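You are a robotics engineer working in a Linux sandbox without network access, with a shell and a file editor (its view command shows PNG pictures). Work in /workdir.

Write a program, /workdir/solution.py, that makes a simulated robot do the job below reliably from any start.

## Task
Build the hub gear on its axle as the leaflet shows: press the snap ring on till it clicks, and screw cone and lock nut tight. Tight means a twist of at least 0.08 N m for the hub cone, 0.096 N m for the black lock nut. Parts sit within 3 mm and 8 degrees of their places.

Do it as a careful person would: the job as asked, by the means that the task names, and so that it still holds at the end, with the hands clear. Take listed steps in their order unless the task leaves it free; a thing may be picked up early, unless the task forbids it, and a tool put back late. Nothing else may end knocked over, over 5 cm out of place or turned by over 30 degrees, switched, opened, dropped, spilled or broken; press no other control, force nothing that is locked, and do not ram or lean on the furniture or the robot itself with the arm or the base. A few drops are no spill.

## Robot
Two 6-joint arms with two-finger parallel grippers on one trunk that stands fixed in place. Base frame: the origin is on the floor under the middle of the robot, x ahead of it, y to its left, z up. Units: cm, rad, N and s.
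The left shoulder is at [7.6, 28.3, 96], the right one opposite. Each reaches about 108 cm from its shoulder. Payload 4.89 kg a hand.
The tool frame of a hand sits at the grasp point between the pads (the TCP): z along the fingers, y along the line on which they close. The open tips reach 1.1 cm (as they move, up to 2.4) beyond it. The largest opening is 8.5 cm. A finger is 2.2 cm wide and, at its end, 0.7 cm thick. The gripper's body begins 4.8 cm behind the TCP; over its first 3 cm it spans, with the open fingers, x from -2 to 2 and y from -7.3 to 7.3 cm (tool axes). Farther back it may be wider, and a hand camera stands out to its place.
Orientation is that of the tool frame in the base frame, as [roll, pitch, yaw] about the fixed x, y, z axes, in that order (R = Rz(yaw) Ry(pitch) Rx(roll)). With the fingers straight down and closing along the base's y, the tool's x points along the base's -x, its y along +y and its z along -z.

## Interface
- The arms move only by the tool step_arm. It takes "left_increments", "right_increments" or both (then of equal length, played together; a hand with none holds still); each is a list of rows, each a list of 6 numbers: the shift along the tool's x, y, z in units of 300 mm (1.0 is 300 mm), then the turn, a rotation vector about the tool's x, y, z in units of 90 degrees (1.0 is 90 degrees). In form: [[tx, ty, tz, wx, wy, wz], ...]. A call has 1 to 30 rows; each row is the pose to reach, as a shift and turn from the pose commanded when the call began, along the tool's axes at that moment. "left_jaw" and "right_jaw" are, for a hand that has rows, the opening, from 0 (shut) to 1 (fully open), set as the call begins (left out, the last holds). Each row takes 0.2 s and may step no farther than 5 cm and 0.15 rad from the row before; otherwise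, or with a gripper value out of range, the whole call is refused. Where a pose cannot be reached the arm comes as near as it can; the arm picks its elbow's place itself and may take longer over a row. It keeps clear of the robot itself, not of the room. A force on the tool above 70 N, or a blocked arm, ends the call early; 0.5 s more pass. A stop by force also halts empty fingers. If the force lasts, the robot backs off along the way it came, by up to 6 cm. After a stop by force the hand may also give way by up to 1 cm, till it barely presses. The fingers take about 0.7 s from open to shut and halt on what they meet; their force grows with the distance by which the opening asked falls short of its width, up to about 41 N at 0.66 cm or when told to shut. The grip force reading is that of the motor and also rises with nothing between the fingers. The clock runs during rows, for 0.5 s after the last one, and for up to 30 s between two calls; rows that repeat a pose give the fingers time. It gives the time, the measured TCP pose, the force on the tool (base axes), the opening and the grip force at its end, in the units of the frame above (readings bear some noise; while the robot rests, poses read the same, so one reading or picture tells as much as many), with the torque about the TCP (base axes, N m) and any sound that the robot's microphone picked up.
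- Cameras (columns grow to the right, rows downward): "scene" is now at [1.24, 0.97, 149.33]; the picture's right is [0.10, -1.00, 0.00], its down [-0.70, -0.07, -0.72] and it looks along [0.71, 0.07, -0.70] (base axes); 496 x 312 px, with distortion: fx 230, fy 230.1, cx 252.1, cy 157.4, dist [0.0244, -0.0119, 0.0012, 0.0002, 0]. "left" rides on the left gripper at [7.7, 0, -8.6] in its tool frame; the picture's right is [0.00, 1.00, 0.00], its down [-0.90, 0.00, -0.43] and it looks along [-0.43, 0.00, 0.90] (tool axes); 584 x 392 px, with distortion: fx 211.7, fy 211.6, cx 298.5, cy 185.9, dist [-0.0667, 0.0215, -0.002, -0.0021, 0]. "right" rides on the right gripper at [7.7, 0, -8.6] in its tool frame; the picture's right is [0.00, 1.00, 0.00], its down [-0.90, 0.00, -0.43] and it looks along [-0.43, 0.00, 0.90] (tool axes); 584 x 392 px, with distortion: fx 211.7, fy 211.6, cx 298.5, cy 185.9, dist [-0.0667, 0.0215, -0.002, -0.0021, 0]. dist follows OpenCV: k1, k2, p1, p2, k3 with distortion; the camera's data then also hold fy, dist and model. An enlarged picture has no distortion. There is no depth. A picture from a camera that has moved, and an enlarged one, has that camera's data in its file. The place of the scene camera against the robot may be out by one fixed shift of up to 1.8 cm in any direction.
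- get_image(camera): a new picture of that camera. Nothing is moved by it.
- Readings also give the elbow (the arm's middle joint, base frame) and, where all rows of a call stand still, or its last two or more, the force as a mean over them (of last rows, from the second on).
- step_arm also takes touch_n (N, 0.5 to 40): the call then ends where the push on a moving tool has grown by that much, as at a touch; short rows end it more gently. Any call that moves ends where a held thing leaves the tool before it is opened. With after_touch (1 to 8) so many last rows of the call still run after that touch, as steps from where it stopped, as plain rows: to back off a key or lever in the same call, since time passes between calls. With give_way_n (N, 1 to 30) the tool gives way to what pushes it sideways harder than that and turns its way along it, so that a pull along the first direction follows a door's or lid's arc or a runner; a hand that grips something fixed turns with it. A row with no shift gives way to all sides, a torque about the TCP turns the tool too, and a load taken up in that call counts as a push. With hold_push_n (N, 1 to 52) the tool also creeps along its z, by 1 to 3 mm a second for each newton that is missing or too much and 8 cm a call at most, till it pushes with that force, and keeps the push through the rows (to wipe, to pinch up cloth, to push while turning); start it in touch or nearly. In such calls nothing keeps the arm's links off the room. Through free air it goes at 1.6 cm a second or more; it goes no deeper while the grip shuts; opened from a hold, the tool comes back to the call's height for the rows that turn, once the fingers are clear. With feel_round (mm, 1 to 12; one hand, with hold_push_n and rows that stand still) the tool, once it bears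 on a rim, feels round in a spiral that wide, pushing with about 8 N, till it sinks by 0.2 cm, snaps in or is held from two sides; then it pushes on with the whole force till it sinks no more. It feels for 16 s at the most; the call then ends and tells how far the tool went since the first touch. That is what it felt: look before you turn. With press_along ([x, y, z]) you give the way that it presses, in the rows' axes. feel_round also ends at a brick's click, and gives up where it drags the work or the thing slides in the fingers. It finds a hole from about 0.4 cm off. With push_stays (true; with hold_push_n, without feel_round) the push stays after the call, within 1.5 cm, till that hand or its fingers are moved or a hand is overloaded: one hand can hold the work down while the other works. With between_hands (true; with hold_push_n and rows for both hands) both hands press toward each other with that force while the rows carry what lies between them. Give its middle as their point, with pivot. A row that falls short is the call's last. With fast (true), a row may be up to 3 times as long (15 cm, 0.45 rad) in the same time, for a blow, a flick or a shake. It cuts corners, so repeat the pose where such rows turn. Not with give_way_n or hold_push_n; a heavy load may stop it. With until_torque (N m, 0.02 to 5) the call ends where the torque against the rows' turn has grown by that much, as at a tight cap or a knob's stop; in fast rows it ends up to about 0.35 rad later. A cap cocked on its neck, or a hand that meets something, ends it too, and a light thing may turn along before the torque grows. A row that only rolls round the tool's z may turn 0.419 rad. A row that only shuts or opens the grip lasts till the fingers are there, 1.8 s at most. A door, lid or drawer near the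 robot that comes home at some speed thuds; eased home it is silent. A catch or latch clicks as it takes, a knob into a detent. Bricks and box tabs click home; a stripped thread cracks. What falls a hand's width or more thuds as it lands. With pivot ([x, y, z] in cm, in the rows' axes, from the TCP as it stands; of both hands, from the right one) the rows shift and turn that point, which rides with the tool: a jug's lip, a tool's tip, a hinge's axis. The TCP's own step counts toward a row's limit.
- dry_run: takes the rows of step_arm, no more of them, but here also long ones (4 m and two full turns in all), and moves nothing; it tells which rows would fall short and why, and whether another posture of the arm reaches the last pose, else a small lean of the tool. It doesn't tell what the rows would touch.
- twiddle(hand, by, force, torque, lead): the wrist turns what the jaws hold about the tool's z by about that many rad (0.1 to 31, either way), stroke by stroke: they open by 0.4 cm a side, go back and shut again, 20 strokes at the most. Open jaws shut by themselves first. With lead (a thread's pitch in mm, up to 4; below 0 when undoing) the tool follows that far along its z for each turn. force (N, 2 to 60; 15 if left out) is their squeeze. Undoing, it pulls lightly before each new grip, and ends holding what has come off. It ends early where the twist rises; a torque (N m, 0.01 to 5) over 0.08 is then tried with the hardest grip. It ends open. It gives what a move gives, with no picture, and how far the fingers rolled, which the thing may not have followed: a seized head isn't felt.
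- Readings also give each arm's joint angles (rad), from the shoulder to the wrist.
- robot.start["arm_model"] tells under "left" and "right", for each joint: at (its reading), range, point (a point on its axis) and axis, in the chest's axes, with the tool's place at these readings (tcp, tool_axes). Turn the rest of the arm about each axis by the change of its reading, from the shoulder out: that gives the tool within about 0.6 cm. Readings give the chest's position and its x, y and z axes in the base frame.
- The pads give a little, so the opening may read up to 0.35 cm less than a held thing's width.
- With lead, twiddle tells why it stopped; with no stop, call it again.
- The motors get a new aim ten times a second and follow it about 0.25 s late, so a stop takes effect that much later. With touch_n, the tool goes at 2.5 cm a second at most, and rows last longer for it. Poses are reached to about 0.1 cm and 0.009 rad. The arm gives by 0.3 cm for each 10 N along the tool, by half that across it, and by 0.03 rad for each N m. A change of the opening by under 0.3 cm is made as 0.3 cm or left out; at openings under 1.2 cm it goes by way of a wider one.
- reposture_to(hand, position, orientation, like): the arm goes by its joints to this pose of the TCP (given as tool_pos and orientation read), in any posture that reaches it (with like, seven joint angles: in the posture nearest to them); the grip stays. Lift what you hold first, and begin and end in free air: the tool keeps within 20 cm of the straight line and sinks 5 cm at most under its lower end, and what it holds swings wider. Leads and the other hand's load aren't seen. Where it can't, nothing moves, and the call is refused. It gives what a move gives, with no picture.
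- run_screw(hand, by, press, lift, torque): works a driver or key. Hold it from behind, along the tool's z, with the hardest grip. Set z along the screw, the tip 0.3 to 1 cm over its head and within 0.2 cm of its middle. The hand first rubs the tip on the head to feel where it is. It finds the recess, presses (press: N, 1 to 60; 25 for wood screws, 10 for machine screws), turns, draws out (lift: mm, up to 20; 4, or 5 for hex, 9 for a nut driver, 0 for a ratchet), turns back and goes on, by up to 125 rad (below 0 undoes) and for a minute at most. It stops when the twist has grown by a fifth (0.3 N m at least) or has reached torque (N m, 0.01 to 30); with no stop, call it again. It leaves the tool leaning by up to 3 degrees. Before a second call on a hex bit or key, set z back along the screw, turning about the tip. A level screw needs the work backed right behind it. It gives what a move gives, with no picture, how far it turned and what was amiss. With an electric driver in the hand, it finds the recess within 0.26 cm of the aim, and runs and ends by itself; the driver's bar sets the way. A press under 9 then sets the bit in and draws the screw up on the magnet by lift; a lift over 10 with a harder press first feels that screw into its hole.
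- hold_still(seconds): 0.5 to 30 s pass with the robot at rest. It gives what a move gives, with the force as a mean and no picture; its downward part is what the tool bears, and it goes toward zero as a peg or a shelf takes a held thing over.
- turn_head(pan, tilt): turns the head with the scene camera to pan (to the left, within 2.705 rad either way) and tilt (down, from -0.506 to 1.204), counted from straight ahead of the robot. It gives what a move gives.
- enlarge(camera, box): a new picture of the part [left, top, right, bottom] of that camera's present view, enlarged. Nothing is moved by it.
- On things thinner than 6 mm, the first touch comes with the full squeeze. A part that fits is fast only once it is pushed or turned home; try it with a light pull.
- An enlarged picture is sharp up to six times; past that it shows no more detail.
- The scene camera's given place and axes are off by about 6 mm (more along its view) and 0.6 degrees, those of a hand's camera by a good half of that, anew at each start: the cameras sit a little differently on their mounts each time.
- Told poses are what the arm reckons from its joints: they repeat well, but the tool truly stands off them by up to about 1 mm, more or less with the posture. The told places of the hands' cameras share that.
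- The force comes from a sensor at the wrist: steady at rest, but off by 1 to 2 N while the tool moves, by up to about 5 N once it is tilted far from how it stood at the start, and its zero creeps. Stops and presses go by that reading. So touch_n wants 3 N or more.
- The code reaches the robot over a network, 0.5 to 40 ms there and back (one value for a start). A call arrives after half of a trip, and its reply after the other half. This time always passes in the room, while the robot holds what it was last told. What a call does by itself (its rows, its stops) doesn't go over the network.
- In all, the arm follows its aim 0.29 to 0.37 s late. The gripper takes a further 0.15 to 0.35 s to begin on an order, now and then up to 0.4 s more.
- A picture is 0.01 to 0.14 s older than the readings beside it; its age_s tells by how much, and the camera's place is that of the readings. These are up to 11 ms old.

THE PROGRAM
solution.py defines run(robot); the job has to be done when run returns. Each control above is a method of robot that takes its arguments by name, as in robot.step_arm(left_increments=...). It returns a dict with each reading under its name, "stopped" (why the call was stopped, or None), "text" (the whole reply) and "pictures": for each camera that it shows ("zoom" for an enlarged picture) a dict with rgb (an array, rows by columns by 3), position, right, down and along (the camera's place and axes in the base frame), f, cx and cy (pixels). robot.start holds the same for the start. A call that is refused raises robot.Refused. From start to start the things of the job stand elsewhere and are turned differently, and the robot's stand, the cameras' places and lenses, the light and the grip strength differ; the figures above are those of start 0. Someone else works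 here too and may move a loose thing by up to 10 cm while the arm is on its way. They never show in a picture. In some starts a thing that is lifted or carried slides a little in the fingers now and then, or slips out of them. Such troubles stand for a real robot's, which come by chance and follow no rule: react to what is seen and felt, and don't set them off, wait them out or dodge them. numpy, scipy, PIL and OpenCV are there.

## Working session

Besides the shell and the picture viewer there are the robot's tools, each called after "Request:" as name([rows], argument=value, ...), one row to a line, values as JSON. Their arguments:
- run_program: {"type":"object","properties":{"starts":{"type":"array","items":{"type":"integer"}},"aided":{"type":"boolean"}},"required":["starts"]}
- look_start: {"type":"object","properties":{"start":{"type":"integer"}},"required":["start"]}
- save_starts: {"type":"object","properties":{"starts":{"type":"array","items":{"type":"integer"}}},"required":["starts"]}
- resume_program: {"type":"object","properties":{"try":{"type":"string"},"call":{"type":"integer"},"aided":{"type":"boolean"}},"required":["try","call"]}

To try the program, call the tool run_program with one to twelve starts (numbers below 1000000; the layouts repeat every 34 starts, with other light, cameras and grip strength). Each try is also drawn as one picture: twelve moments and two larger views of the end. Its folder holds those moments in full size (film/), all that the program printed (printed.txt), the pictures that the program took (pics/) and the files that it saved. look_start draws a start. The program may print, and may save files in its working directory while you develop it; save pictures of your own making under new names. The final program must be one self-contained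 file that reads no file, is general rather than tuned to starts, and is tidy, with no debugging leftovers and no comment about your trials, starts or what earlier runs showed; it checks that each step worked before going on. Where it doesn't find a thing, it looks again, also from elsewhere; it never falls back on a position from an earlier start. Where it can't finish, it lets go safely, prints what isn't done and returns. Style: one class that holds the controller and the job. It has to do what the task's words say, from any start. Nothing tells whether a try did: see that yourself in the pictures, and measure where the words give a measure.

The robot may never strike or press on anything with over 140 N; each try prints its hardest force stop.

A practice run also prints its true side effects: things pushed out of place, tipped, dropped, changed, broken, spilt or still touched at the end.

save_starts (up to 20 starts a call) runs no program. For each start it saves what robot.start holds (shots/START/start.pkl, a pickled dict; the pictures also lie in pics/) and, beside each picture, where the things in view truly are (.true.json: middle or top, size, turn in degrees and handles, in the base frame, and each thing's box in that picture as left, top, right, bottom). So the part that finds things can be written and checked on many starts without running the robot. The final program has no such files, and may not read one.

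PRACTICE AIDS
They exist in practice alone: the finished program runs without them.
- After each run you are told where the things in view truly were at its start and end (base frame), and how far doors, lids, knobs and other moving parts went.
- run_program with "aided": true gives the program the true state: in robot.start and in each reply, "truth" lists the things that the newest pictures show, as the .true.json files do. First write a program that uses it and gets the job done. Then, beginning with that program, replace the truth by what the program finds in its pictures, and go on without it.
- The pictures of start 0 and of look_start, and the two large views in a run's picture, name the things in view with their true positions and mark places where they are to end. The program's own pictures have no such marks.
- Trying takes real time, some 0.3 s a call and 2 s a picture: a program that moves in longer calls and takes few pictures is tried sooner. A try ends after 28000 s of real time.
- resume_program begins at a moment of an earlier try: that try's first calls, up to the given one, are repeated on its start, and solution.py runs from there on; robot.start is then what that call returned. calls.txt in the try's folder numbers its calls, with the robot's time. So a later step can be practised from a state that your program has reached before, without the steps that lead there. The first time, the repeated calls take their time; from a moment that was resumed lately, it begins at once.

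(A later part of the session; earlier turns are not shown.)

```bash
cd /workdir; cat dev/lg.sh dev/hooks.py dev/main.py dev/build.sh dev/dry.py dev/fake.py dev/stat.py dev/show.py dev/ed.py; dev/lg.sh runs/018_start14 | uniq -f2 | tail -70 | cut -c1-220
```

```text
#!/bin/bash
# lg.sh rundir  -> compact log
grep -v "_tile\|calib\|tight\|_board\|_close\|taken\|~~~\|\^^^\|^  File\|^    " $1/log.txt | sed -E 's/; the commanded.*//; s/np.float64\(([0-9]\.[0-9]{0,2})[0-9]*\)/\1/g; s/the force on the tool changed by as much as was asked/touch/; s/ +/ /g; s/\[ /[/g; s/^\[([0-9]+) [0-9]+s [0-9]+r\]/\1/; s/(\.[0-9]{2})[0-9]+/\1/g' | cut -c1-${2:-160}

import pickle, time, traceback, json
np.set_printoptions(suppress=True, linewidth=200, precision=3)
class Dev(HubBuilder):
    n = 0
    def __init__(self, robot):
        self.lf = open('log.txt', 'w'); self.cf = open('replies.txt', 'w'); self.calls = 0; self.t0 = time.time(); self.true = {}
        for c in ('left', 'right', 'scene'):
            if c not in robot.start.setdefault('pictures', {}):
                r = robot.get_image(camera=c); robot.start['pictures'][c] = r['pictures'][c]
        if 'left_tool_pos' not in robot.start:
            robot.start.update({k: v for k, v in robot.hold_still(seconds=0.5).items() if k != 'pictures'})
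        super().__init__(robot)
    def log(self, *a):
        print('[%d %.0fs %.0fr]' % (self.calls, self.reading['clock'], time.time() - self.t0), *[round(float(x), 3) if isinstance(x, (float, np.floating)) else x for x in a], file=self.lf, flush=True)
    def order(self, control, **a):
        r = super().order(control, **a); self.calls += 1
        print('##', self.calls, control, {k: (v if 'incr' not in k else (len(v), np.round(v[-1], 4).tolist())) for k, v in a.items()}, '\n' + r['text'], file=self.cf, flush=True)
        odd = [l for l in r['text'].split('\n') if not l.startswith(('clock', 'left_', 'right_', 'chest', 'head', 'left joints', 'right joints')) and 'times; it has' not in l]
        if odd: self.log('   >>', control, odd)
        return r
    def note(self, name, view, form, T, score, *more):
        self.n += 1; fn = '%03d_%s' % (self.n, name.replace(' ', '_'))
        self.log(fn, score, *more)
        ok, png = cv2.imencode('.png', view.rgb)
        pickle.dump(dict(png=png, f=view.f, centre=view.centre, told=view.told, camera=view.camera, blind=cv2.imencode('.png', view.blind)[1], screens=[(vars(f), t) for f, t in view.screens], form=vars(form) if form else None, T=T, board=self.board, score=score, truth=self.reading.get('truth'), reading={k: v for k, v in self.reading.items() if k.startswith(('left_', 'right_'))}), open(fn + '.pkl', 'wb'))
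    def true_pose(self, part):
        c = [t for t in self.reading.get('truth', []) if part.name.startswith(t['name']) and (t['name'] == 'planet gear' or t['name'] == part.name)]
        if not c: return None
        return c[min(int(part.name[-1]) - 1, len(c) - 1)] if part.name[-1].isdigit() else c[0]
    def truth(self, part):
        t = self.true_pose(part)
        if t is None: return ''
        return 'TRUE %s z %s yaw %.0f tilt %s' % (apply(inverse(self.board), t['centre'])[:2].round(2), np.round(np.array(t['foot_top_z']) - 75.2, 1), wrap(t['yaw'] + 90 - np.degrees(yaw_of(self.board)), 360), t['tilt'])
    def snapshot(self, tag):
        self.log('STATE', tag)
        d = dict(offset={k: v.tolist() for k, v in self.offset.items()}, mount={k: v.tolist() for k, v in self.mount.items()}, fix={k: v.tolist() for k, v in self.fix.items()}, board=self.board.tolist(), stand=self.stand.tolist(), leaflet=self.leaflet.tolist(), where={k: v.tolist() for k, v in self.where.items()}, built=self.built, parked=list(self.parked), calls=self.calls,
                 held={h: l and (l.part.name, l.pose.tolist()) for h, l in self.held.items()})
        open('state_%d.txt' % self.calls, 'w').write(repr(d))
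    def restore(self, d):
        self.fix = {k: np.array(v) for k, v in d['fix'].items()}; self.board = np.array(d['board']); self.where = {k: np.array(v) for k, v in d['where'].items()}
        self.stand = np.array(d.get('stand', d['board'])); self.leaflet = np.array(d.get('leaflet', pose([0, -.5, 0])))
        self.mount = {k: np.array(v) for k, v in d['mount'].items()}
        self.offset = {k: np.array(v) for k, v in d['offset'].items()}
        self.aim = {h: self.tool(h) for h in HANDS}
        self.built = d['built']; self.parked = set(d['parked']); self.calls = d['calls']
        self.held = {h: l and Record(part=PART[l[0]], pose=np.array(l[1])) for h, l in d['held'].items()}
    def true_board(self):
        s = self
        A = np.array([p.home[:2, 3] for p in LANDMARKS if s.true_pose(p)]); Q = np.array([s.true_pose(p)['centre'][:2] for p in LANDMARKS if s.true_pose(p)])
        a = A - A.mean(0); b = Q - Q.mean(0); th = np.arctan2((a[:, 0] * b[:, 1] - a[:, 1] * b[:, 0]).sum(), (a * b).sum())
        return pose([*Q.mean(0), 75.2], UP * th) @ pose([*-A.mean(0), 0])

def run(robot):
    s = Dev(robot)
    try:
        if STATE:
            s.restore(STATE); s.take_stock = lambda v: None; s.map_bench = lambda: None
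            PARTS[:] = [p for p in PARTS if p.name not in s.built]
        else:
            stock = s.take_stock
            def ts(views):
                for v in views: s.note('tile', v, None, None, 0)
                stock(views)
            s.take_stock = ts
        s.build(); s.log('END', len(s.built))
    except Exception:
        s.log(traceback.format_exc()); print("CRASH")
#!/bin/bash
# build.sh main.py [statefile]
cd /workdir
cat src/[a-y]_*.py dev/hooks.py > solution.py
if [ -n "$2" ]; then echo "STATE = $(cat $2)" >> solution.py; else echo "STATE = None" >> solution.py; fi
cat $1 >> solution.py
python3 -m py_compile solution.py
exec(open('/workdir/dev/fake.py').read())
import traceback
def locate(views,form,guess,*a,**k): return .8,guess.copy()
settle=locate
for k in map(int,sys.argv[1:]):
    s=builder(k,f'data/state{k}.txt'); s.parked=set(); t0=time.time(); S=Record(tw=0,rows=0,calls=0,slip=set(os.environ.get('SLIP','').split(',')))
    s.log=lambda *a: a[0] in ('ASIDE',) and print(*a); s.truth=lambda p:''; s.map_bench=lambda:None; s.take_stock=lambda v:None
    def snap(n): S.part=PART[n]; S.tw=0
    s.snapshot=snap; W=dict(s.where); s.aim={h:s.tool(h) for h in HANDS}
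    def recognise(views,board,form,spot): return .8,W[S.part.name]
    s.look=lambda h,p,r: Record(camera=s.camera_pose(h,s.tool(h)))
    def order(c,**a):
        r=dict(stopped=None); S.calls+=1
        for h in HANDS:
            if h+'_increments' in a:
                P=[s.aim[h]]+[s.aim[h]@pose(np.array(x[:3])*30,np.array(x[3:])*np.pi/2) for x in a[h+'_increments']]; S.rows+=len(P)-1
                for x,y in zip(P,P[1:]):
                    d=inverse(x)@y
                    if np.linalg.norm(d[:3,3])>5 or np.linalg.norm(turn_of(d))>.15: print('STEP',S.part.name,np.linalg.norm(d[:3,3]),np.linalg.norm(turn_of(d)))
                if s.spare(h,*P[1:])<0.05: print('REACH',S.part.name,s.spare(h,*P[1:]),[f.name for f in traceback.extract_stack()[-5:-1]])
                r[h+'_tool_pos']=P[-1][:3,3]-s.offset[h]; r[h+'_orientation']=Rotation.from_matrix(P[-1][:3,:3]).as_euler('xyz')
                if h+'_jaw' in a: r[h+'_gripper_width']=a[h+'_jaw']*OPEN or S.part.width; r[h+'_wrist_torque']=[0,0,.2*(a[h+'_jaw']==0)]
                if 'hold_push_n' in a: s.sounds+='snap'
                if s.held[h] and S.part.name in S.slip and len(P)>12: S.slip.discard(S.part.name); r['stopped']='x'
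        if c=='twiddle':
            S.tw+=a['by']; r['fingers rolled']=a['by']; r['stopped']='twist' if S.tw>37 else None; h=a['hand']
            r[h+'_orientation']=Rotation.from_matrix((s.tool(h)@pose(turn=UP*a['by']))[:3,:3]).as_euler('xyz')
        s.reading.update(r); return dict(s.reading)
    s.order=order
    for h in HANDS: s.park(h)
    s.build(); print(k,S.calls,S.rows,'%.0fs'%(time.time()-t0),flush=True)
# offline HubBuilder with a fake robot
exec(open('/workdir/dev/rep.py').read())
exec(''.join(open(f).read() for f in sorted(glob.glob('/workdir/src/[f-y]_*.py'))))
def builder(start,state=None):
    s=HubBuilder(Record(start=pickle.load(open(f'/workdir/shots/{start%34}/start.pkl','rb')))); s.log=print; s.note=lambda *a:None
    if state:
        d=eval(open(state).read())
        for k in ('fix','where','mount','offset'): setattr(s,k,{a:np.array(b) for a,b in d[k].items()})
        s.board=np.array(d['board']); s.stand=np.array(d.get('stand',d['board'])); s.leaflet=np.array(d.get('leaflet',pose([0,-.5,0]))); s.built=d['built']; s.parked=set(d['parked'])
    return s
import re,sys,glob,collections,numpy as np
S=collections.defaultdict(lambda:collections.defaultdict(list))
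for d in sys.argv[1:]:
    k=d.split('start')[1].strip('/'); part=None
    for l in open(d+'/log.txt'):
        m=re.match(r'\[\d+ \d+s (\d+)r\] (.*)',l)
        if not m: continue
        t=m[2].strip()
        if t.startswith('STATE'): part=t[6:]; part=re.sub(r' \d','',part); S[part]['n'].append(k)
        x=re.match(r'\d+_(find|pre|held|guide|after|stuck)\S* (\S+)',t)
        if x and part: S[part][x[1]].append((float(x[2]),k))
        if t.startswith('pushed'): S[part]['pushed'].append((0,k))
for p,s in S.items():
    print('%-14s n%d'%(p,len(s['n'])),*['%s %.2f(%s)/%.2f'%(a,*min(s[a]),np.median([v for v,_ in s[a]])) for a in ('find','pre','held','guide','after') if s[a]],*['%s:%s'%(a,','.join(k for _,k in s[a])) for a in ('pushed','stuck') if s[a]])
exec(open('/workdir/dev/off.py').read())
# show.py cols scale files
ims=[];lab=[];k=float(sys.argv[2])
for f in sys.argv[3:]:
    v,form,T=loadp(f); im=cv2.resize(np.ascontiguousarray(v.rgb[:,:,::-1]),None,fx=k,fy=k,interpolation=cv2.INTER_AREA if k<1 else cv2.INTER_CUBIC)
    cs,_=cv2.findContours(cv2.resize(v.blind,None,fx=k,fy=k),cv2.RETR_LIST,cv2.CHAIN_APPROX_SIMPLE); cv2.drawContours(im,cs,-1,(255,128,0),1)
    if form is not None and T is not None:
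        _,uv,an=outline(v,form,inverse(v.camera)@T); _,ok=nearest_edges(v,uv,an,1.5)
        for p,o in zip(uv,ok): cv2.circle(im,tuple(np.rint((p+.5)*k-.5).astype(int)),0 if k<1.3 else 1,(0,255,0) if o else (0,0,255),-1)
    ims.append(im); lab.append(v.name+' %.2f'%v.meta['score'])
tile(ims,int(sys.argv[1]),labels=lab)
def sub(f,a,b):
    f='/workdir/'+f; s=open(f).read(); assert a in s,(f,a); open(f,'w').write(s.replace(a,b))
def cut(f,a,b,new):
    f='/workdir/'+f; s=open(f).read(); i=s.index(a); j=s.index(b,i+1) if b else len(s); open(f,'w').write(s[:i]+new+s[j:])
156 061_held_planet_gear_3 0.84 [0.02 0.00 0.02] [0.14 -0.42 0.15] TRUE [-10.18 18.15] z [3.9 4.9] yaw 0 tilt 0
158 062_held_planet_gear_3 0.87 [-0.01 -0.01 -0.02] [-0.13 0.05 -0.38] TRUE [-1.01 0.44] z [14.4 15.4] yaw 42 tilt 1
159 063_guide_planet_carrier 0.52 [0.01 -0.04 0.00] -0.98
161 sunk 1.34 1.34 [1.68] [0.00 0.04] [-0.8 -0.4 0.6] TRUE [-1.15 -0.95] z [6.6 7.6] yaw 42 tilt 1
167 level/other 0.47 0.51 [0.06 0.03 0.01] 3.43
167 064_after_planet_gear_3 0.47 [0.02 -0.03 0.02] [0. 0. 1.48] TRUE [-1.16 -1.05] z [5.3 6.3] yaw 43 tilt 0
167 STATE planet gear 4
167 PLAN planet gear 4 left lean 16 cost 2.1 drop 0.3 gap 0.41 spare 3.7
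169 066_pre_planet_gear_4 0.77 [0.02 -0.00 0. ]
171 down [-0.01 0.02 0.01] [-0.7 -0.3 0.6]
172 grip 1.51 44.7 [-0.6 -0.3 0.7]
174 067_held_planet_gear_4 0.67 [0.01 0.03 0.03 ] [0.06 -0.64 -0.53] TRUE [-10.18 23.17] z [3.9 4.9] yaw 0 tilt 0
177 068_held_planet_gear_4 0.80 [-0.04 0.01 -0.04] [0.05 0.56 0.12] TRUE [1.74 4.79] z [14.5 15.5] yaw 131 tilt 1
178 069_guide_planet_carrier 0.53 [-0.00 0.03 0.01] 0.32
180 sunk 0.40 0.34 [1.68] [0.02 -0.01] [-0.4 0.2 0.7] TRUE [1.05 -1.07] z [5.7 6.7] yaw 132 tilt 0
186 level/other 0.65 0.69 [0.02 -0.00 0.07] 0.36
186 070_after_planet_gear_4 0.65 [0.02 -0.01 0.06] [0. 0. -0.01] TRUE [1.05 -1.07] z [5.3 6.3] yaw 132 tilt 0
186 STATE carrier plate
186 PLAN carrier plate left lean 5 cost 0.8 drop 0.0 gap 0.51 spare 1.4
188 072_pre_carrier_plate 0.65 [0.03 0.01 0. ]
190 down [-0.07 0.06 -0.04] [-0.2 0.1 0.8]
191 grip 4.29 44.0 [0. 0.1 0.8]
193 073_held_carrier_plate 0.60 [0.05 0.05 -0.02] [-0.84 -3.04 -0.25] TRUE [-3.75 10.16] z [4.2 5.3] yaw -1 tilt 3
193 TROUBLE the carrier plate cannot be brought over the axle in this grip
194 ASIDE [-7.56 4.61] 2.18 180.0
205 074_find_carrier_plate 0.73 [-7.48 4.60 -0.01] 0.0
205 PLAN carrier plate left lean 5 cost 3.5 drop 0.0 gap -0.01 spare 0.9
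207 077_pre_carrier_plate 0.67 [-0.01 0.03 0. ]
209 down [-0.00 -0.01 0.04] [-0.4 0.8 0.7]
210 grip 1.59 44.4 [-2.6 -0.8 9.8]
210 TROUBLE the carrier plate is not gripped as meant
218 078_find_carrier_plate 0.71 [-7.47 4.58 -0.00] 0.0
218 PLAN carrier plate left lean 5 cost 3.0 drop 0.0 gap -0.02 spare 1.3
220 081_pre_carrier_plate 0.65 [-0.00 0.02 0. ]
222 down [-0.00 -0.00 0.03] [0.1 -0.9 0.3]
223 >> step_arm ['stops so far: 1, the hardest at 70 N', 'stopped in row 1 (left hand): the force on the tool passed its limit at 70 N (the readings are from af
223 grip 1.59 20.8 [-2.4 1. 3.7]
223 TROUBLE the carrier plate is not gripped as meant
224 >> step_arm ['stops so far: 1, the hardest at 70 N']
231 082_find_carrier_plate 0.70 [-7.46 4.58 0. ] 0.0
231 PLAN carrier plate left lean 5 cost 3.0 drop 0.0 gap -0.02 spare 1.3
232 >> step_arm ['stops so far: 1, the hardest at 70 N']
233 085_pre_carrier_plate 0.68 [0.04 -0.01 0. ]
234 >> step_arm ['stops so far: 1, the hardest at 70 N']
235 down [0.01 0.01 0.00] [-0.9 0.6 0.5]
236 >> step_arm ['stops so far: 1, the hardest at 70 N']
236 grip 1.65 45.2 [-2.4 1.5 11.2]
236 TROUBLE the carrier plate is not gripped as meant
237 >> step_arm ['stops so far: 1, the hardest at 70 N']
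244 086_find_carrier_plate 0.71 [-7.39 4.56 0.01 ] 0.0
244 PLAN carrier plate left lean 5 cost 2.9 drop 0.0 gap -0.01 spare 1.3
245 >> step_arm ['stops so far: 1, the hardest at 70 N']
246 089_pre_carrier_plate 0.67 [-0.02 -0.00 0. ]
247 >> step_arm ['stops so far: 1, the hardest at 70 N']
248 down [0.00 0.02 0.03] [-0.2 -0.5 0.3]
249 >> step_arm ['stops so far: 1, the hardest at 70 N']
249 grip 1.59 44.9 [-3. 1.8 11.6]
249 TROUBLE the carrier plate is not gripped as meant
250 >> step_arm ['stops so far: 1, the hardest at 70 N']
257 090_find_carrier_plate 0.67 [-7.40 4.54 0.01] 0.0
257 PLAN carrier plate left lean 5 cost 3.0 drop 0.0 gap -0.01 spare 1.3
258 >> step_arm ['stops so far: 1, the hardest at 70 N']
259 093_pre_carrier_plate 0.71 [-0.01 0.00 0. ]
260 >> step_arm ['stops so far: 1, the hardest at 70 N']
261 down [-0.01 -0.01 0.02 ] [-0.5 0.2 0.3]
262 >> step_arm ['stops so far: 1, the hardest at 70 N']
262 grip 1.65 44.6 [-2.7 1.8 11.4]
262 TROUBLE the carrier plate is not gripped as meant
263 >> step_arm ['stops so far: 1, the hardest at 70 N']
265 END 6
```

```bash
cd /workdir; awk '/^## (209|210|222|223|235|236) /{p=1;print;next} /^## /{p=0} p&&/^left_(tool_pos|orientation|contact|gripper)|stopped/' runs/018_start14/replies.txt | cut -c1-400; python3 - <<'E'
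import glob
f=sorted(glob.glob('/workdir/runs/018_start14/state_*.txt'))[0]
d=eval(open(f).read()); print(d['offset'], d['board'][2])
E
python3 dev/stat.py runs/018_start*; grep -h -B8 -A3 TROUBLE runs/018_start{6,10}/log.txt | cut -c1-200
```

```text
## 209 step_arm {'touch_n': 6, 'left_increments': (8, [0.0076, 0.0001, 0.0871, -0.0001, 0.0001, -0.0003])} 
left_tool_pos: [85.09, 17.28, 77.4]
left_orientation: [3.142, 0.088, -3.037]
left_contact_force: [-0.4, 0.8, 0.7]
left_gripper_width: 5.31
## 210 step_arm {'left_jaw': 0.0, 'left_increments': (1, [0.0, 0.0, 0.0, 0.0, 0.0, 0.0])} 
left_tool_pos: [85.11, 17.27, 78.0]
left_orientation: [-3.14, 0.089, -3.035]
left_contact_force: [-2.6, -0.8, 9.8]
left_gripper_width: 1.59
## 222 step_arm {'touch_n': 6, 'left_increments': (8, [0.0076, 0.0001, 0.0872, -0.0001, -0.0003, 0.0])} 
left_tool_pos: [84.77, 17.22, 77.39]
left_orientation: [-3.141, 0.084, -2.993]
left_contact_force: [0.1, -0.9, 0.3]
left_gripper_width: 5.28
## 223 step_arm {'left_jaw': 0.0, 'left_increments': (1, [0.0, 0.0, 0.0, 0.0, 0.0, 0.0])} 
left_tool_pos: [84.78, 17.19, 78.01]
left_orientation: [3.139, 0.087, -2.995]
left_contact_force: [-2.4, 1.0, 3.7]
left_gripper_width: 1.59
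stopped in row 1 (left hand): the force on the tool passed its limit at 70 N (the readings are from after the stop); the commanded pose is now the measured one
## 235 step_arm {'touch_n': 6, 'left_increments': (8, [0.0075, -0.0002, 0.087, 0.0003, -0.0002, 0.0001])} 
left_tool_pos: [84.81, 17.2, 77.42]
left_orientation: [3.138, 0.085, -2.948]
left_contact_force: [-0.9, 0.6, 0.5]
left_gripper_width: 5.31
## 236 step_arm {'left_jaw': 0.0, 'left_increments': (1, [0.0, 0.0, 0.0, 0.0, 0.0, 0.0])} 
left_tool_pos: [84.9, 17.19, 77.98]
left_orientation: [3.14, 0.091, -2.948]
left_contact_force: [-2.4, 1.5, 11.2]
left_gripper_width: 1.65
{'left': [-0.06809551598419716, -0.03847074873226575, -0.04199866251532569], 'right': [0.0, 0.0, 0.0], 'scene': [0.0, 0.0, 0.0]} [0.0, 0.0, 1.0, 75.16820548537731]
planet carrier n10 find 0.54(14)/0.61 pre 0.46(14)/0.55 held 0.51(8)/0.58 guide 0.73(8)/0.82 after 0.55(14)/0.57
sun gear       n10 pre 0.80(14)/0.82 held 0.69(0)/0.76 guide 0.56(14)/0.84 after 0.56(12)/0.70 pushed:14
planet gear    n40 find 0.68(8)/0.74 pre 0.71(14)/0.88 held 0.25(8)/0.85 guide 0.45(12)/0.56 after 0.47(14)/0.78 pushed:16,8
carrier plate  n10 find 0.68(14)/0.71 pre 0.61(8)/0.68 held 0.60(14)/0.65 guide 0.45(8)/0.49 after 0.62(0)/0.68 pushed:6
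gear ring      n9 find 0.67(16)/0.74 pre 0.69(0)/0.79 held 0.72(16)/0.79 guide 0.58(2)/0.66 after 0.59(0)/0.82
clutch         n9 pre 0.65(16)/0.78 held 0.78(16)/0.86 guide 0.77(8)/0.80 after 0.55(8)/0.59
clutch spring  n9 find 0.42(6)/0.50 pre 0.29(6)/0.60 held 0.40(17)/0.51 guide 0.66(8)/0.76 after 0.44(17)/0.54 pushed:16,16
spring collar  n9 pre 0.72(16)/0.77 held 0.69(6)/0.74 guide 0.68(2)/0.77 after 0.55(17)/0.65
ball ring      n9 find 0.57(2)/0.64 pre 0.53(0)/0.60 held 0.54(0)/0.59 guide 0.69(10)/0.79 after 0.56(12)/0.67
ball cage      n9 pre 0.69(0)/0.74 held 0.56(0)/0.64 guide 0.60(19)/0.64 after 0.47(19)/0.59
driver         n9 find 0.67(0)/0.76 pre 0.70(0)/0.80 held 0.69(12)/0.83 guide 0.59(8)/0.70 after 0.73(6)/0.78 pushed:10
hub sprocket   n9 pre 0.79(12)/0.82 held 0.69(16)/0.79 guide 0.73(12)/0.82 after 0.77(0)/0.81
snap ring      n9 pre 0.91(2)/0.93 held 0.87(0)/0.94 guide 0.71(12)/0.81 after 0.87(19)/0.91
hub cone       n9 find 0.02(12)/0.62 pre 0.67(8)/0.74 held 0.64(12)/0.77 guide 0.74(0)/0.78 after 0.57(12)/0.74 pushed:0,10,12,16,17,19,2,6,8
lock washer    n9 pre 0.77(12)/0.82 held 0.72(12)/0.82 guide 0.62(12)/0.74 after 0.53(12)/0.75
lock nut       n9 pre 0.80(8)/0.83 held 0.62(2)/0.82 guide 0.44(0)/0.69 after 0.54(12)/0.74 pushed:0,10,12,16,17,19,2,6,8
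[245 545s 818r] 092_after_clutch 0.65 [-0.014 -0.021  0.043] [0.    0.    0.046] TRUE [ 0.05 -0.04] z [7.2 8.1] yaw -3 tilt 0
[245 545s 818r] STATE clutch spring
[251 562s 832r] 093_find_clutch_spring 0.427 [ 7.809 26.812 -0.468] 89.937
[251 562s 832r] 094_find_clutch_spring 0.427 [ 7.809 26.812 -0.468] 89.937
[251 562s 832r] 095_find_clutch_spring 0.427 [ 7.809 26.812 -0.468] 89.937
[251 562s 833r] PLAN clutch spring left lean 55 cost 7.6 drop 0.0 gap 0.07 spare 9.5
[253 570s 838r] 096_pre_clutch_spring 0.29 [0.041 0.011 0.   ]
[255 574s 856r] down [-0.311 -0.005 -0.231] [2.2 0.5 4.6]
[255 574s 856r] TROUBLE something is in the way of the clutch spring
[263 594s 923r] 097_find_clutch_spring 0.416 [ 7.814 26.817 -0.47 ] 90.346
[263 594s 923r] 098_find_clutch_spring 0.416 [ 7.814 26.817 -0.47 ] 90.346
[263 594s 923r] 099_find_clutch_spring 0.416 [ 7.814 26.817 -0.47 ] 90.346
--
[165 341s 527r] 065_after_planet_gear_3 0.796 [ 0.007 -0.008  0.058] [ 0.     0.    -0.024] TRUE [-1.05 -1.14] z [5.3 6.3] yaw 65 tilt 0
[165 341s 527r] STATE planet gear 4
[165 341s 532r] PLAN planet gear 4 left lean 0 cost 1.1 drop 0.7 gap 0.41 spare 3.0
[167 350s 536r] 066_pre_planet_gear_4 0.805 [0.042 0.019 0.   ]
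[169 353s 538r] down [-0.004 -0.022 -0.032] [ 0.1 -0.3  1. ]
[170 355s 539r] grip 1.52 42.3 [ 0.8 -0.3  0.8]
[172 357s 542r] 067_held_planet_gear_4 0.84 [ 0.017 -0.018  0.018] [ 0.579 -0.015  0.365] TRUE [-10.16  23.06] z [3.9 4.9] yaw -0 tilt 0
[173 359s 544r]    >> step_arm ['stopped in row 5 (left hand): the held thing left the tool; the commanded pose is now the measured one']
[173 359s 544r] TROUBLE it slipped out of the fingers
[181 369s 551r] 068_find_planet_gear_4 0.802 [-10.194  23.15    0.389] 0.408
[181 369s 551r] 069_find_planet_gear_4 0.802 [-10.194  23.15    0.389] 0.408
[181 369s 551r] 070_find_planet_gear_4 0.802 [-10.194  23.15    0.389] 0.408
--
[263 553s 777r] STATE clutch spring
[269 568s 791r] 098_find_clutch_spring 0.463 [-10.157  32.739  -1.212] 0.0
[269 568s 791r] 099_find_clutch_spring 0.463 [-10.157  32.739  -1.212] 0.0
[269 568s 791r] 100_find_clutch_spring 0.463 [-10.157  32.739  -1.212] 0.0
[269 568s 791r] PLAN clutch spring left lean 0 cost 0.2 drop 0.0 gap 0.49 spare 4.4
[271 576s 796r] 101_pre_clutch_spring 0.604 [ 0.028 -0.057  0.   ]
[273 580s 808r]    >> step_arm ["stopped in row 8 (left hand): the force on the tool changed by as much as was asked; the commanded pose now lies on the row's line, as far along as the tool got"]
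[273 580s 808r] down [ 0.014 -0.022 -0.673] [-0.6 -0.3  1.5]
[273 580s 808r] TROUBLE something is in the way of the clutch spring
[281 593s 829r] 102_find_clutch_spring 0.503 [-10.168  32.754  -1.244] 0.0
[281 593s 829r] 103_find_clutch_spring 0.503 [-10.168  32.754  -1.244] 0.0
[281 593s 829r] 104_find_clutch_spring 0.503 [-10.168  32.754  -1.244] 0.0
```

```bash
cd /workdir; for k in 0 6 12; do echo == $k; dev/lg.sh runs/018_start$k 200 | uniq -f2 | sed -n '/STATE snap ring/,$p' | grep -v "held_\|pre_\|guide_\|level/other\| down \| grip " | cut -c1-150; done
```

```text
== 0
381 STATE snap ring
381 PLAN snap ring left lean 10 cost 0.9 drop 0.0 gap 0.39 spare 5.7
393 sunk 0.11 0.04 [0.5] [0.04 -0.04] [-0.7 -0.2 2.8] 
399 142_after_snap_ring 0.93 [0.01 -0.02 0.06] [0. 0. -0.02] 
402 touch [0.05 0.01 -0.04] [-0.6 -0.3 5.7] 
403 >> step_arm ['heard: snap']
403 press 36 [0.06 -0.01 -0.12] [-5.4 1.8 32.9] 3.46 snap
404 STATE hub cone
411 144_find_hub_cone 0.61 [-14.40 -13.59 -0.88] 27.75
411 PLAN hub cone left lean 5 cost 1.3 drop 0.0 gap 0.24 spare 2.8
426 >> step_arm ["stopped in row 17 (left hand): touch
426 sunk 0.59 0.04 [2.95] [0.00 -0.02] [-0.4 -0.8 1.2] 
427 >> step_arm ["stopped in row 7 (left hand): touch
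427 pushed 0.59 [0.01 -0.03] [-0.3 -1. 1.5] 
433 151_after_hub_cone 0.76 [0.00 0.00 0.56] [-0.29 0.50 -0.84] 
436 >> twiddle ['fingers rolled: 3.14', 'strokes: 2']
469 >> twiddle ['fingers rolled: 2.23', 'strokes: 3', 'stopped: the twist at the wrist rose to the torque asked for']
469 twiddled 36.79 0.56 [-0.01 0.04 -0.57] -0.27 [0. -1. 0.2] 2.52
474 153_after_hub_cone 0.61 [-0.01 -0.01 0.02] [0. 0. 11.57] 
479 gripped 0.01 0.02 1.65
482 step 0.02 0.15 [0.1 -3.3 2.5] 1.65
484 STATE lock washer
484 PLAN lock washer left lean 5 cost 0.3 drop 0.0 gap 0.39 spare 3.4
496 sunk 0.06 0.04 [1.55] [0.04 0.02 ] [-0.3 -0.5 0.8] TRUE [0.05 0.07] z [11.4 11.6] yaw 15 tilt 0
502 159_after_lock_washer 0.78 [0.05 0.03 0.00] [0. 0. 0.] TRUE [0.05 0.07] z [11.3 11.5] yaw 13 tilt 0
502 STATE lock nut
502 PLAN lock nut right lean 5 cost 1.2 drop 0.0 gap 0.25 spare 1.1
515 >> step_arm ["stopped in row 13 (right hand): touch
515 sunk 0.58 0.04 [1.34] [-0.01 -0.01] [0.8 0.5 -0.1] 
516 pushed 0.58 [-0.00 -0.01] [0.3 0. 7.6] 
522 165_after_lock_nut 0.84 [-0.02 -0.03 0.60] [-0.29 0.62 -0.64] 
527 >> twiddle ['fingers rolled: 3.14', 'strokes: 2']
560 >> twiddle ['fingers rolled: 2.25', 'strokes: 3', 'stopped: the twist at the wrist rose to the torque asked for']
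560 twiddled 36.81 0.60 [-0.06 0.10 -0.59] -0.33 [-0.3 -0.5 0.1] 2.52
565 167_after_lock_nut 0.74 [-0.03 0.01 0.00] [0.94 -0.10 19.07] 
570 gripped 0.00 0.0 1.61
573 step 0.02 0.14 [-1.1 0.1 1. ] 1.61
576 step 0.05 0.18 [-0.8 0.2 1.1] 1.61
580 END 19
== 6
392 STATE snap ring
392 PLAN snap ring left lean 5 cost 0.3 drop 0.0 gap 0.39 spare 4.0
404 sunk 0.09 0.04 [0.5] [-0.02 0.03] [0.1 -0.3 1.2] 
410 146_after_snap_ring 0.93 [0.01 0.02 0.06] [0. 0. -0.05] 
413 touch [-0.00 0.01 0.00] [-0.4 0.3 5.6] 
414 >> step_arm ['heard: snap']
414 press 36 [0.01 -0.00 -0.11] [-5.4 1.9 34.2] 3.52 snap
415 STATE hub cone
422 148_find_hub_cone 0.57 [-14.39 -30.79 -0.89] 26.54
422 PLAN hub cone left lean 5 cost 1.2 drop 0.0 gap 0.27 spare 3.3
437 >> step_arm ["stopped in row 16 (left hand): touch
437 sunk 0.59 0.04 [2.95] [-0.01 -0.00] [0.1 -0.1 0.6] 
438 pushed 0.58 [-0.00 -0.00] [-1. 0.2 9. ] 
444 155_after_hub_cone 0.75 [0.00 0.01 0.59] [-0.95 0.24 -1.16] 
447 >> twiddle ['fingers rolled: 3.14', 'strokes: 2']
480 >> twiddle ['fingers rolled: 2.26', 'strokes: 3', 'stopped: the twist at the wrist rose to the torque asked for']
480 twiddled 36.83 0.59 [0.01 -0.03 -0.56] -0.34 [0.3 0.1 -0.2] 2.48
485 157_after_hub_cone 0.74 [-0.00 -0.02 0.00] [0.82 -0.29 19.16] 
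490 gripped -0.01 -0.02 1.6
493 step 0.02 0.13 [0.7 -0.2 0.4] 1.6
495 STATE lock washer
495 PLAN lock washer left lean 5 cost 0.3 drop 0.0 gap 0.39 spare 4.1
507 sunk 0.07 0.04 [1.55] [0.03 0.01 ] [0.4 0.2 0.6] TRUE [0.05 -0.04] z [11.4 11.6] yaw 15 tilt 0
513 163_after_lock_washer 0.76 [-0.00 0.01 -0.00] [0. 0. 0.] TRUE [0.05 -0.04] z [11.3 11.5] yaw 14 tilt 0
513 STATE lock nut
513 PLAN lock nut left lean 10 cost 1.0 drop 0.0 gap 0.25 spare 6.0
525 >> step_arm ["stopped in row 13 (left hand): touch
525 sunk 0.58 0.14 [1.34] [0.02 0.00] [0.6 0.6 1. ] 
526 pushed 0.58 [0.01 0.00] [-0.6 1. 7.2] 
532 169_after_lock_nut 0.81 [-0.02 -0.00 0.61 ] [0.45 0.12 -0.85 ] 
535 >> twiddle ['fingers rolled: 3.14', 'strokes: 2']
568 >> twiddle ['fingers rolled: 2.26', 'strokes: 3', 'stopped: the twist at the wrist rose to the torque asked for']
568 twiddled 36.83 0.61 [0.07 -0.05 -0.66] -0.37 [0.2 0.3 0.2] 2.48
573 171_after_lock_nut 0.81 [0.00 0.02 0.01] [-0.04 -0.34 21.30] 
578 gripped -0.02 -0.02 1.6
581 step 0.02 0.15 [1. 0. 3.1] 1.6
584 END 19
== 12
383 STATE snap ring
383 PLAN snap ring right lean 0 cost 0.0 drop 0.0 gap 0.39 spare 15.2
395 sunk 0.08 0.04 [0.5] [0.03 0.00] [-0.2 -0.1 0.7] 
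401 142_after_snap_ring 0.91 [0.03 0.01 0.04] [0. 0. -0.03] 
404 >> step_arm ["stopped in row 6 (right hand): touch
404 touch [0.06 -0.00 0.02] [-0.1 -0.2 0.9] 
405 >> step_arm ['heard: snap']
405 press 36 [0.13 0.03 -0.39] [-5.2 -2.7 30.8] 4.92 snap
406 >> step_arm ['stopped in row 3 (right hand): the held thing left the tool
406 STATE hub cone
412 144_find_hub_cone 0.01 [-2.35 -3.21 2.25] 0.0
424 candidate [-3.55 3.6 ] 0.32
430 147_find_hub_cone 0.02 [-2.52 2.92 2.17] 0.0
430 candidate [3.5 -3.45] 0.11
430 candidate [-3.1 -3.9] 0.11
468 candidate [-10.6 -33.6] 0.45
475 150_find_hub_cone 0.57 [-9.82 -32.48 -0.28 ] 66.45
475 PLAN hub cone right lean 55 cost 4.2 drop 0.0 gap 0.36 spare 14.5
488 >> step_arm ["stopped in row 16 (right hand): touch
488 sunk 0.59 0.04 [2.95] [0.00 0.00] [0.5 -2. 0.2] 
489 >> step_arm ["stopped in row 7 (right hand): touch
489 pushed 0.58 [0.00 -0.00] [0.5 -2.2 0.1] 
495 157_after_hub_cone 0.71 [-0.01 -0.02 0.64] [0.48 0.03 -0.51] 
498 >> twiddle ['fingers rolled: 3.14', 'strokes: 2']
531 >> twiddle ['fingers rolled: 2.26', 'strokes: 3', 'stopped: the twist at the wrist rose to the torque asked for']
531 twiddled 36.83 0.64 [-0.00 -0.02 -0.59] -0.34 [0.3 -0.6 -0.8] 2.52
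536 159_after_hub_cone 0.57 [-0.00 0.01 0.03] [1.07 -0.65 20.22] 
541 gripped 0.01 -0.01 1.59
544 step 0.02 0.11 [0.7 -0.3 -0.1] 1.59
547 step 0.05 0.11 [0.1 -0.5 -0.5] 1.59
550 step 0.07 0.11 [0. -0.4 -0.6] 1.59
553 step 0.1 0.13 [0.1 -0.3 -0.3] 1.59
555 STATE lock washer
555 PLAN lock washer right lean 0 cost 0.0 drop 0.0 gap 0.39 spare 15.1
567 sunk 0.01 0.04 [1.55] [0. 0.02] [0.1 -0.6 0. ] TRUE [0.1 -0.06] z [11.3 11.6] yaw 14 tilt 1
573 165_after_lock_washer 0.53 [0.02 0.00 -0.02 ] [0. 0. 0.] TRUE [0.1 -0.06] z [11.3 11.5] yaw 14 tilt 0
573 STATE lock nut
573 PLAN lock nut right lean 0 cost 0.1 drop 0.0 gap 0.25 spare 15.1
585 >> step_arm ["stopped in row 13 (right hand): touch
585 sunk 0.53 0.04 [1.34] [0.04 0.00] [-0.2 -0.1 0.3] 
586 pushed 0.52 [0.03 0.01] [2.5 -1.1 5.5] 
592 171_after_lock_nut 0.72 [-0.03 0.02 0.69] [0.71 0.29 0.76] 
595 >> twiddle ['fingers rolled: 3.14', 'strokes: 2']
628 >> twiddle ['fingers rolled: 2.26', 'strokes: 3', 'stopped: the twist at the wrist rose to the torque asked for']
628 twiddled 36.83 0.69 [0.05 -0.05 -0.60] -0.37 [-0.2 -1. -0.7] 2.52
633 173_after_lock_nut 0.53 [0.00 -0.01 -0.01] [-0.37 0.79 20.94 ] 
638 gripped 0.00 0.0 1.59
641 step 0.02 0.14 [-0.1 -1.4 -0.3] 1.59
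644 step 0.05 0.14 [0.3 -0.8 -0.4] 1.59
647 step 0.07 0.13 [-0.5 -1.1 -0.1] 1.59
650 step 0.1 0.16 [-0.4 -0.9 0.3] 1.59
653 END 19
```

```bash
cd /workdir; ls runs/018_start0 | grep -v "pkl\|state_"; grep -h -o "heard: [a-z ,]*" runs/01[78]_start*/log.txt | sort | uniq -c; for k in 0 2 6 8 10 12 16 17 19; do echo -n "$k: "; grep -h "\] step \|\] press \|\] twiddled" runs/018_start$k/log.txt | sed -E 's/^\[[^]]*\] //' | awk '/^step/{printf "%s ",$3} /^twid/{printf "| tw %s: ",$2} /^press/{printf "%s ",$0}' | sed -E 's/ +/ /g'; echo; done; cat runs/018_start0/printed.txt
```

```text
calls.txt
film
film.png
log.txt
pics
printed.txt
replies.txt
solution.py
      9 heard: snap
      1 heard: thud
0: press 36 [ 0.065 -0.017 -0.124] [-5.4 1.8 32.9] 3.46 snap | tw 36.796: 0.153 | tw 36.813: 0.143 0.18 
2: press 36 [ 0.011 0.008 -0.103] [-5.9 3. 33.6] 3.56 snap | tw 36.813: 0.12 0.1 0.137 | tw 36.813: 0.153 0.157 
6: press 36 [ 0.014 -0.003 -0.112] [-5.4 1.9 34.2] 3.52 snap | tw 36.831: 0.13 | tw 36.831: 0.157 
8: press 36 [ 0.104 0.069 -0.06 ] [-5.9 -1.1 32.2] 3.52 snap | tw 36.779: 0.133 | tw 36.796: 0.137 0.123 0.18 
10: press 36 [ 0.081 -0.064 -0.203] [-4.9 0.4 32.8] 3.63 snap | tw 36.761: 0.137 | tw 36.761: 0.16 
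12: press 36 [ 0.139 0.039 -0.394] [-5.2 -2.7 30.8] 4.92 snap | tw 36.831: 0.117 0.113 0.113 0.13 | tw 36.831: 0.143 0.143 0.13 0.163 
16: press 36 [ 0.063 -0.052 -0.087] [-4.5 2.4 33.8] 3.43 snap | tw 36.779: 0.12 0.123 0.133 | tw 36.779: 0.163 
17: press 36 [-0.014 0.072 -0.176] [-6.3 -1.2 32.4] 3.74 snap | tw 36.761: 0.16 | tw 36.761: 0.157 
19: press 36 [ 0.008 0.025 -0.145] [-3.3 -2.1 34.1] 3.52 snap | tw 36.813: 0.127 0.133 | tw 36.813: 0.143 0.147 0.15 0.163 
The hub is built.
```

View /workdir/runs/018_start12/film.png

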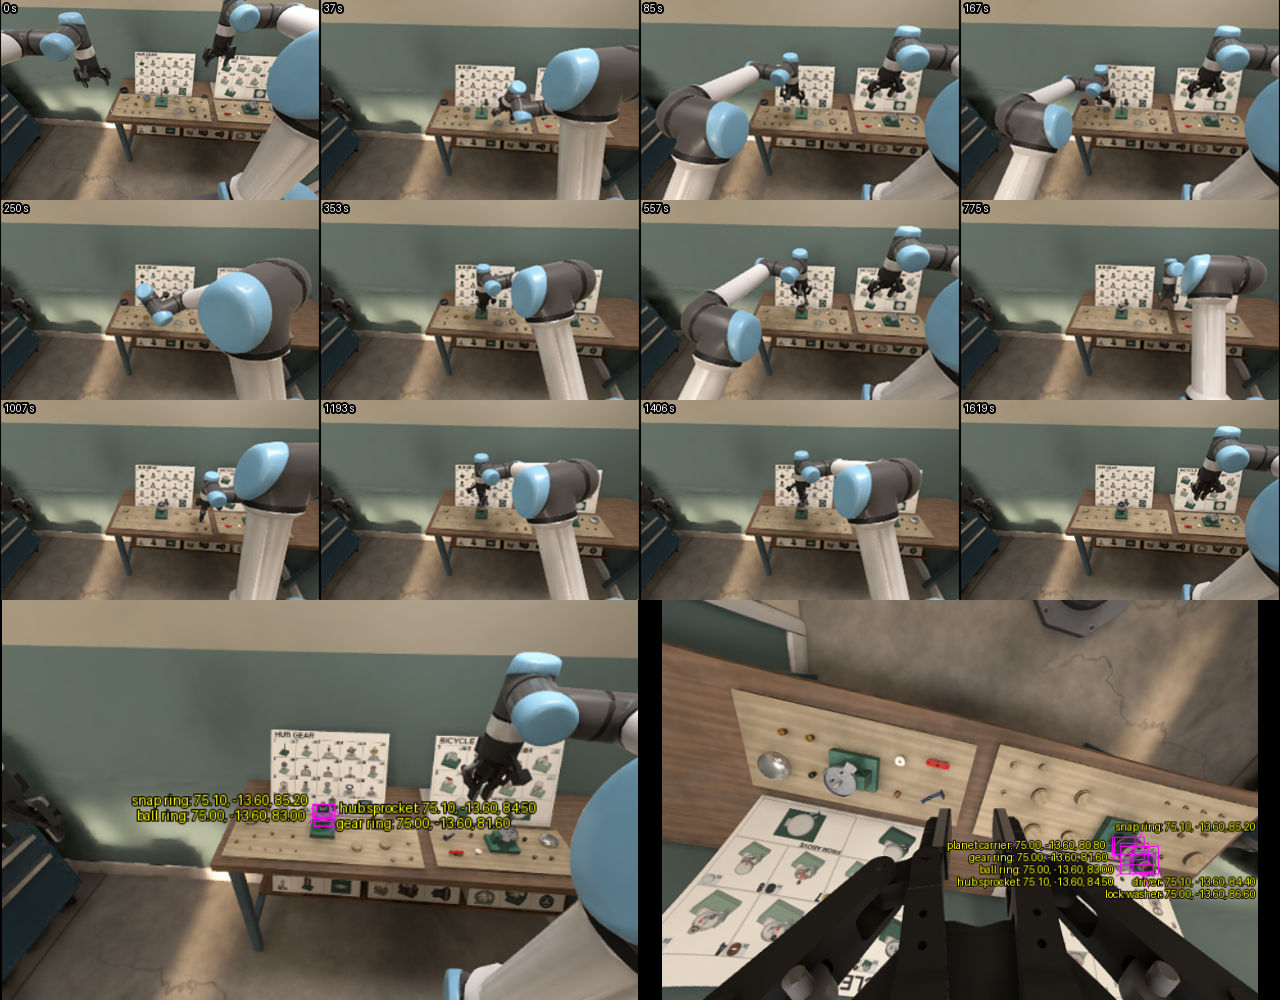

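```bash
cd /workdir; ls pics data | head -80; ls runs/003_start0 runs/003_start0/pics | head -40
```

```text
data:
fix18.pkl
fixL18.pkl
geo11
geo18
state0.txt
state1.txt
state10.txt
state12.txt
state13.txt
state14.txt
state15.txt
state16.txt
state17.txt
state18.txt
state19.txt
state2.txt
state3.txt
state4.txt
state5.txt
state6.txt
state7.txt
state8.txt
state9.txt

pics:
a.png
b.png
m.png
m2.png
n.png
runs/003_start0:
b0.json
b0.png
b1.json
b1.png
b2.json
b2.png
b3.json
b3.png
board.json
board.png
bz0.json
bz0.png
bz1.json
bz1.png
bz2.json
bz2.png
bz3.json
bz3.png
calls.txt
film
film.png
l0.json
l0.png
leaf.json
leaf.png
lz0.json
lz0.png
lz1.json
lz1.png
lz2.json
lz2.png
lz3.json
lz3.png
pics
printed.txt
solution.py

runs/003_start0/pics:
000_left.json
```

```bash
cd /workdir; cat dev/mont.py; ls runs/004_start18 | head -70 | tr '\n' ' '
```

```text
import cv2,numpy as np,sys
# usage: mont.py out cols scale rot files...
out,cols,scale,rot=sys.argv[1],int(sys.argv[2]),float(sys.argv[3]),int(sys.argv[4])
ims=[]
for f in sys.argv[5:]:
    i=cv2.imread(f)
    if rot: i=np.ascontiguousarray(i[::-1,::-1])
    i=cv2.resize(i,None,fx=scale,fy=scale,interpolation=cv2.INTER_CUBIC if scale>1 else cv2.INTER_AREA)
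    cv2.putText(i,'/'.join(f.split('/')[-2:])[:-4],(3,12),0,0.42,(0,255,255),1,cv2.LINE_AA)
    ims.append(i)
H=max(i.shape[0] for i in ims);W=max(i.shape[1] for i in ims)
rows=(len(ims)+cols-1)//cols
o=np.zeros((rows*H,cols*W,3),np.uint8)
for k,i in enumerate(ims): o[k//cols*H:k//cols*H+i.shape[0],k%cols*W:k%cols*W+i.shape[1]]=i
cv2.imwrite(out,o)
axle_a.json axle_a.png axle_b.json axle_b.png axle_c.json axle_c.png axle_d.json axle_d.png axle_e.json axle_e.png axle_w.json axle_w.png ball_cage_a.json ball_cage_a.png ball_cage_b.json ball_cage_b.png ball_cage_c.json ball_cage_c.png ball_ring_a.json ball_ring_a.png ball_ring_b.json ball_ring_b.png ball_ring_c.json ball_ring_c.png cal0.json cal0.png cal1.json cal1.png cal2.json cal2.png cal3.json cal3.png cal4.json cal4.png cal5.json cal5.png cal6.json cal6.png cal7.json cal7.png calls.txt calz0.json calz0.png calz1.json calz1.png calz2.json calz2.png calz3.json calz3.png calz4.json calz4.png calz5.json calz5.png calz6.json calz6.png calz7.json calz7.png carrier_plate_a.json carrier_plate_a.png carrier_plate_b.json carrier_plate_b.png carrier_plate_c.json carrier_plate_c.png clutch_a.json clutch_a.png clutch_b.json clutch_b.png clutch_c.json clutch_c.png clutch_spring_a.json 
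```

```bash
cd /workdir; ls runs/004_start18 | grep -i "leaf\|^l" | grep png | tr '\n' ' '; python3 dev/mont.py pics/m.png 2 1.3 1 runs/003_start0/lz{0,1,2,3}.png
```

```text
lock_washer_a.png lock_washer_b.png lock_washer_c.png 
```

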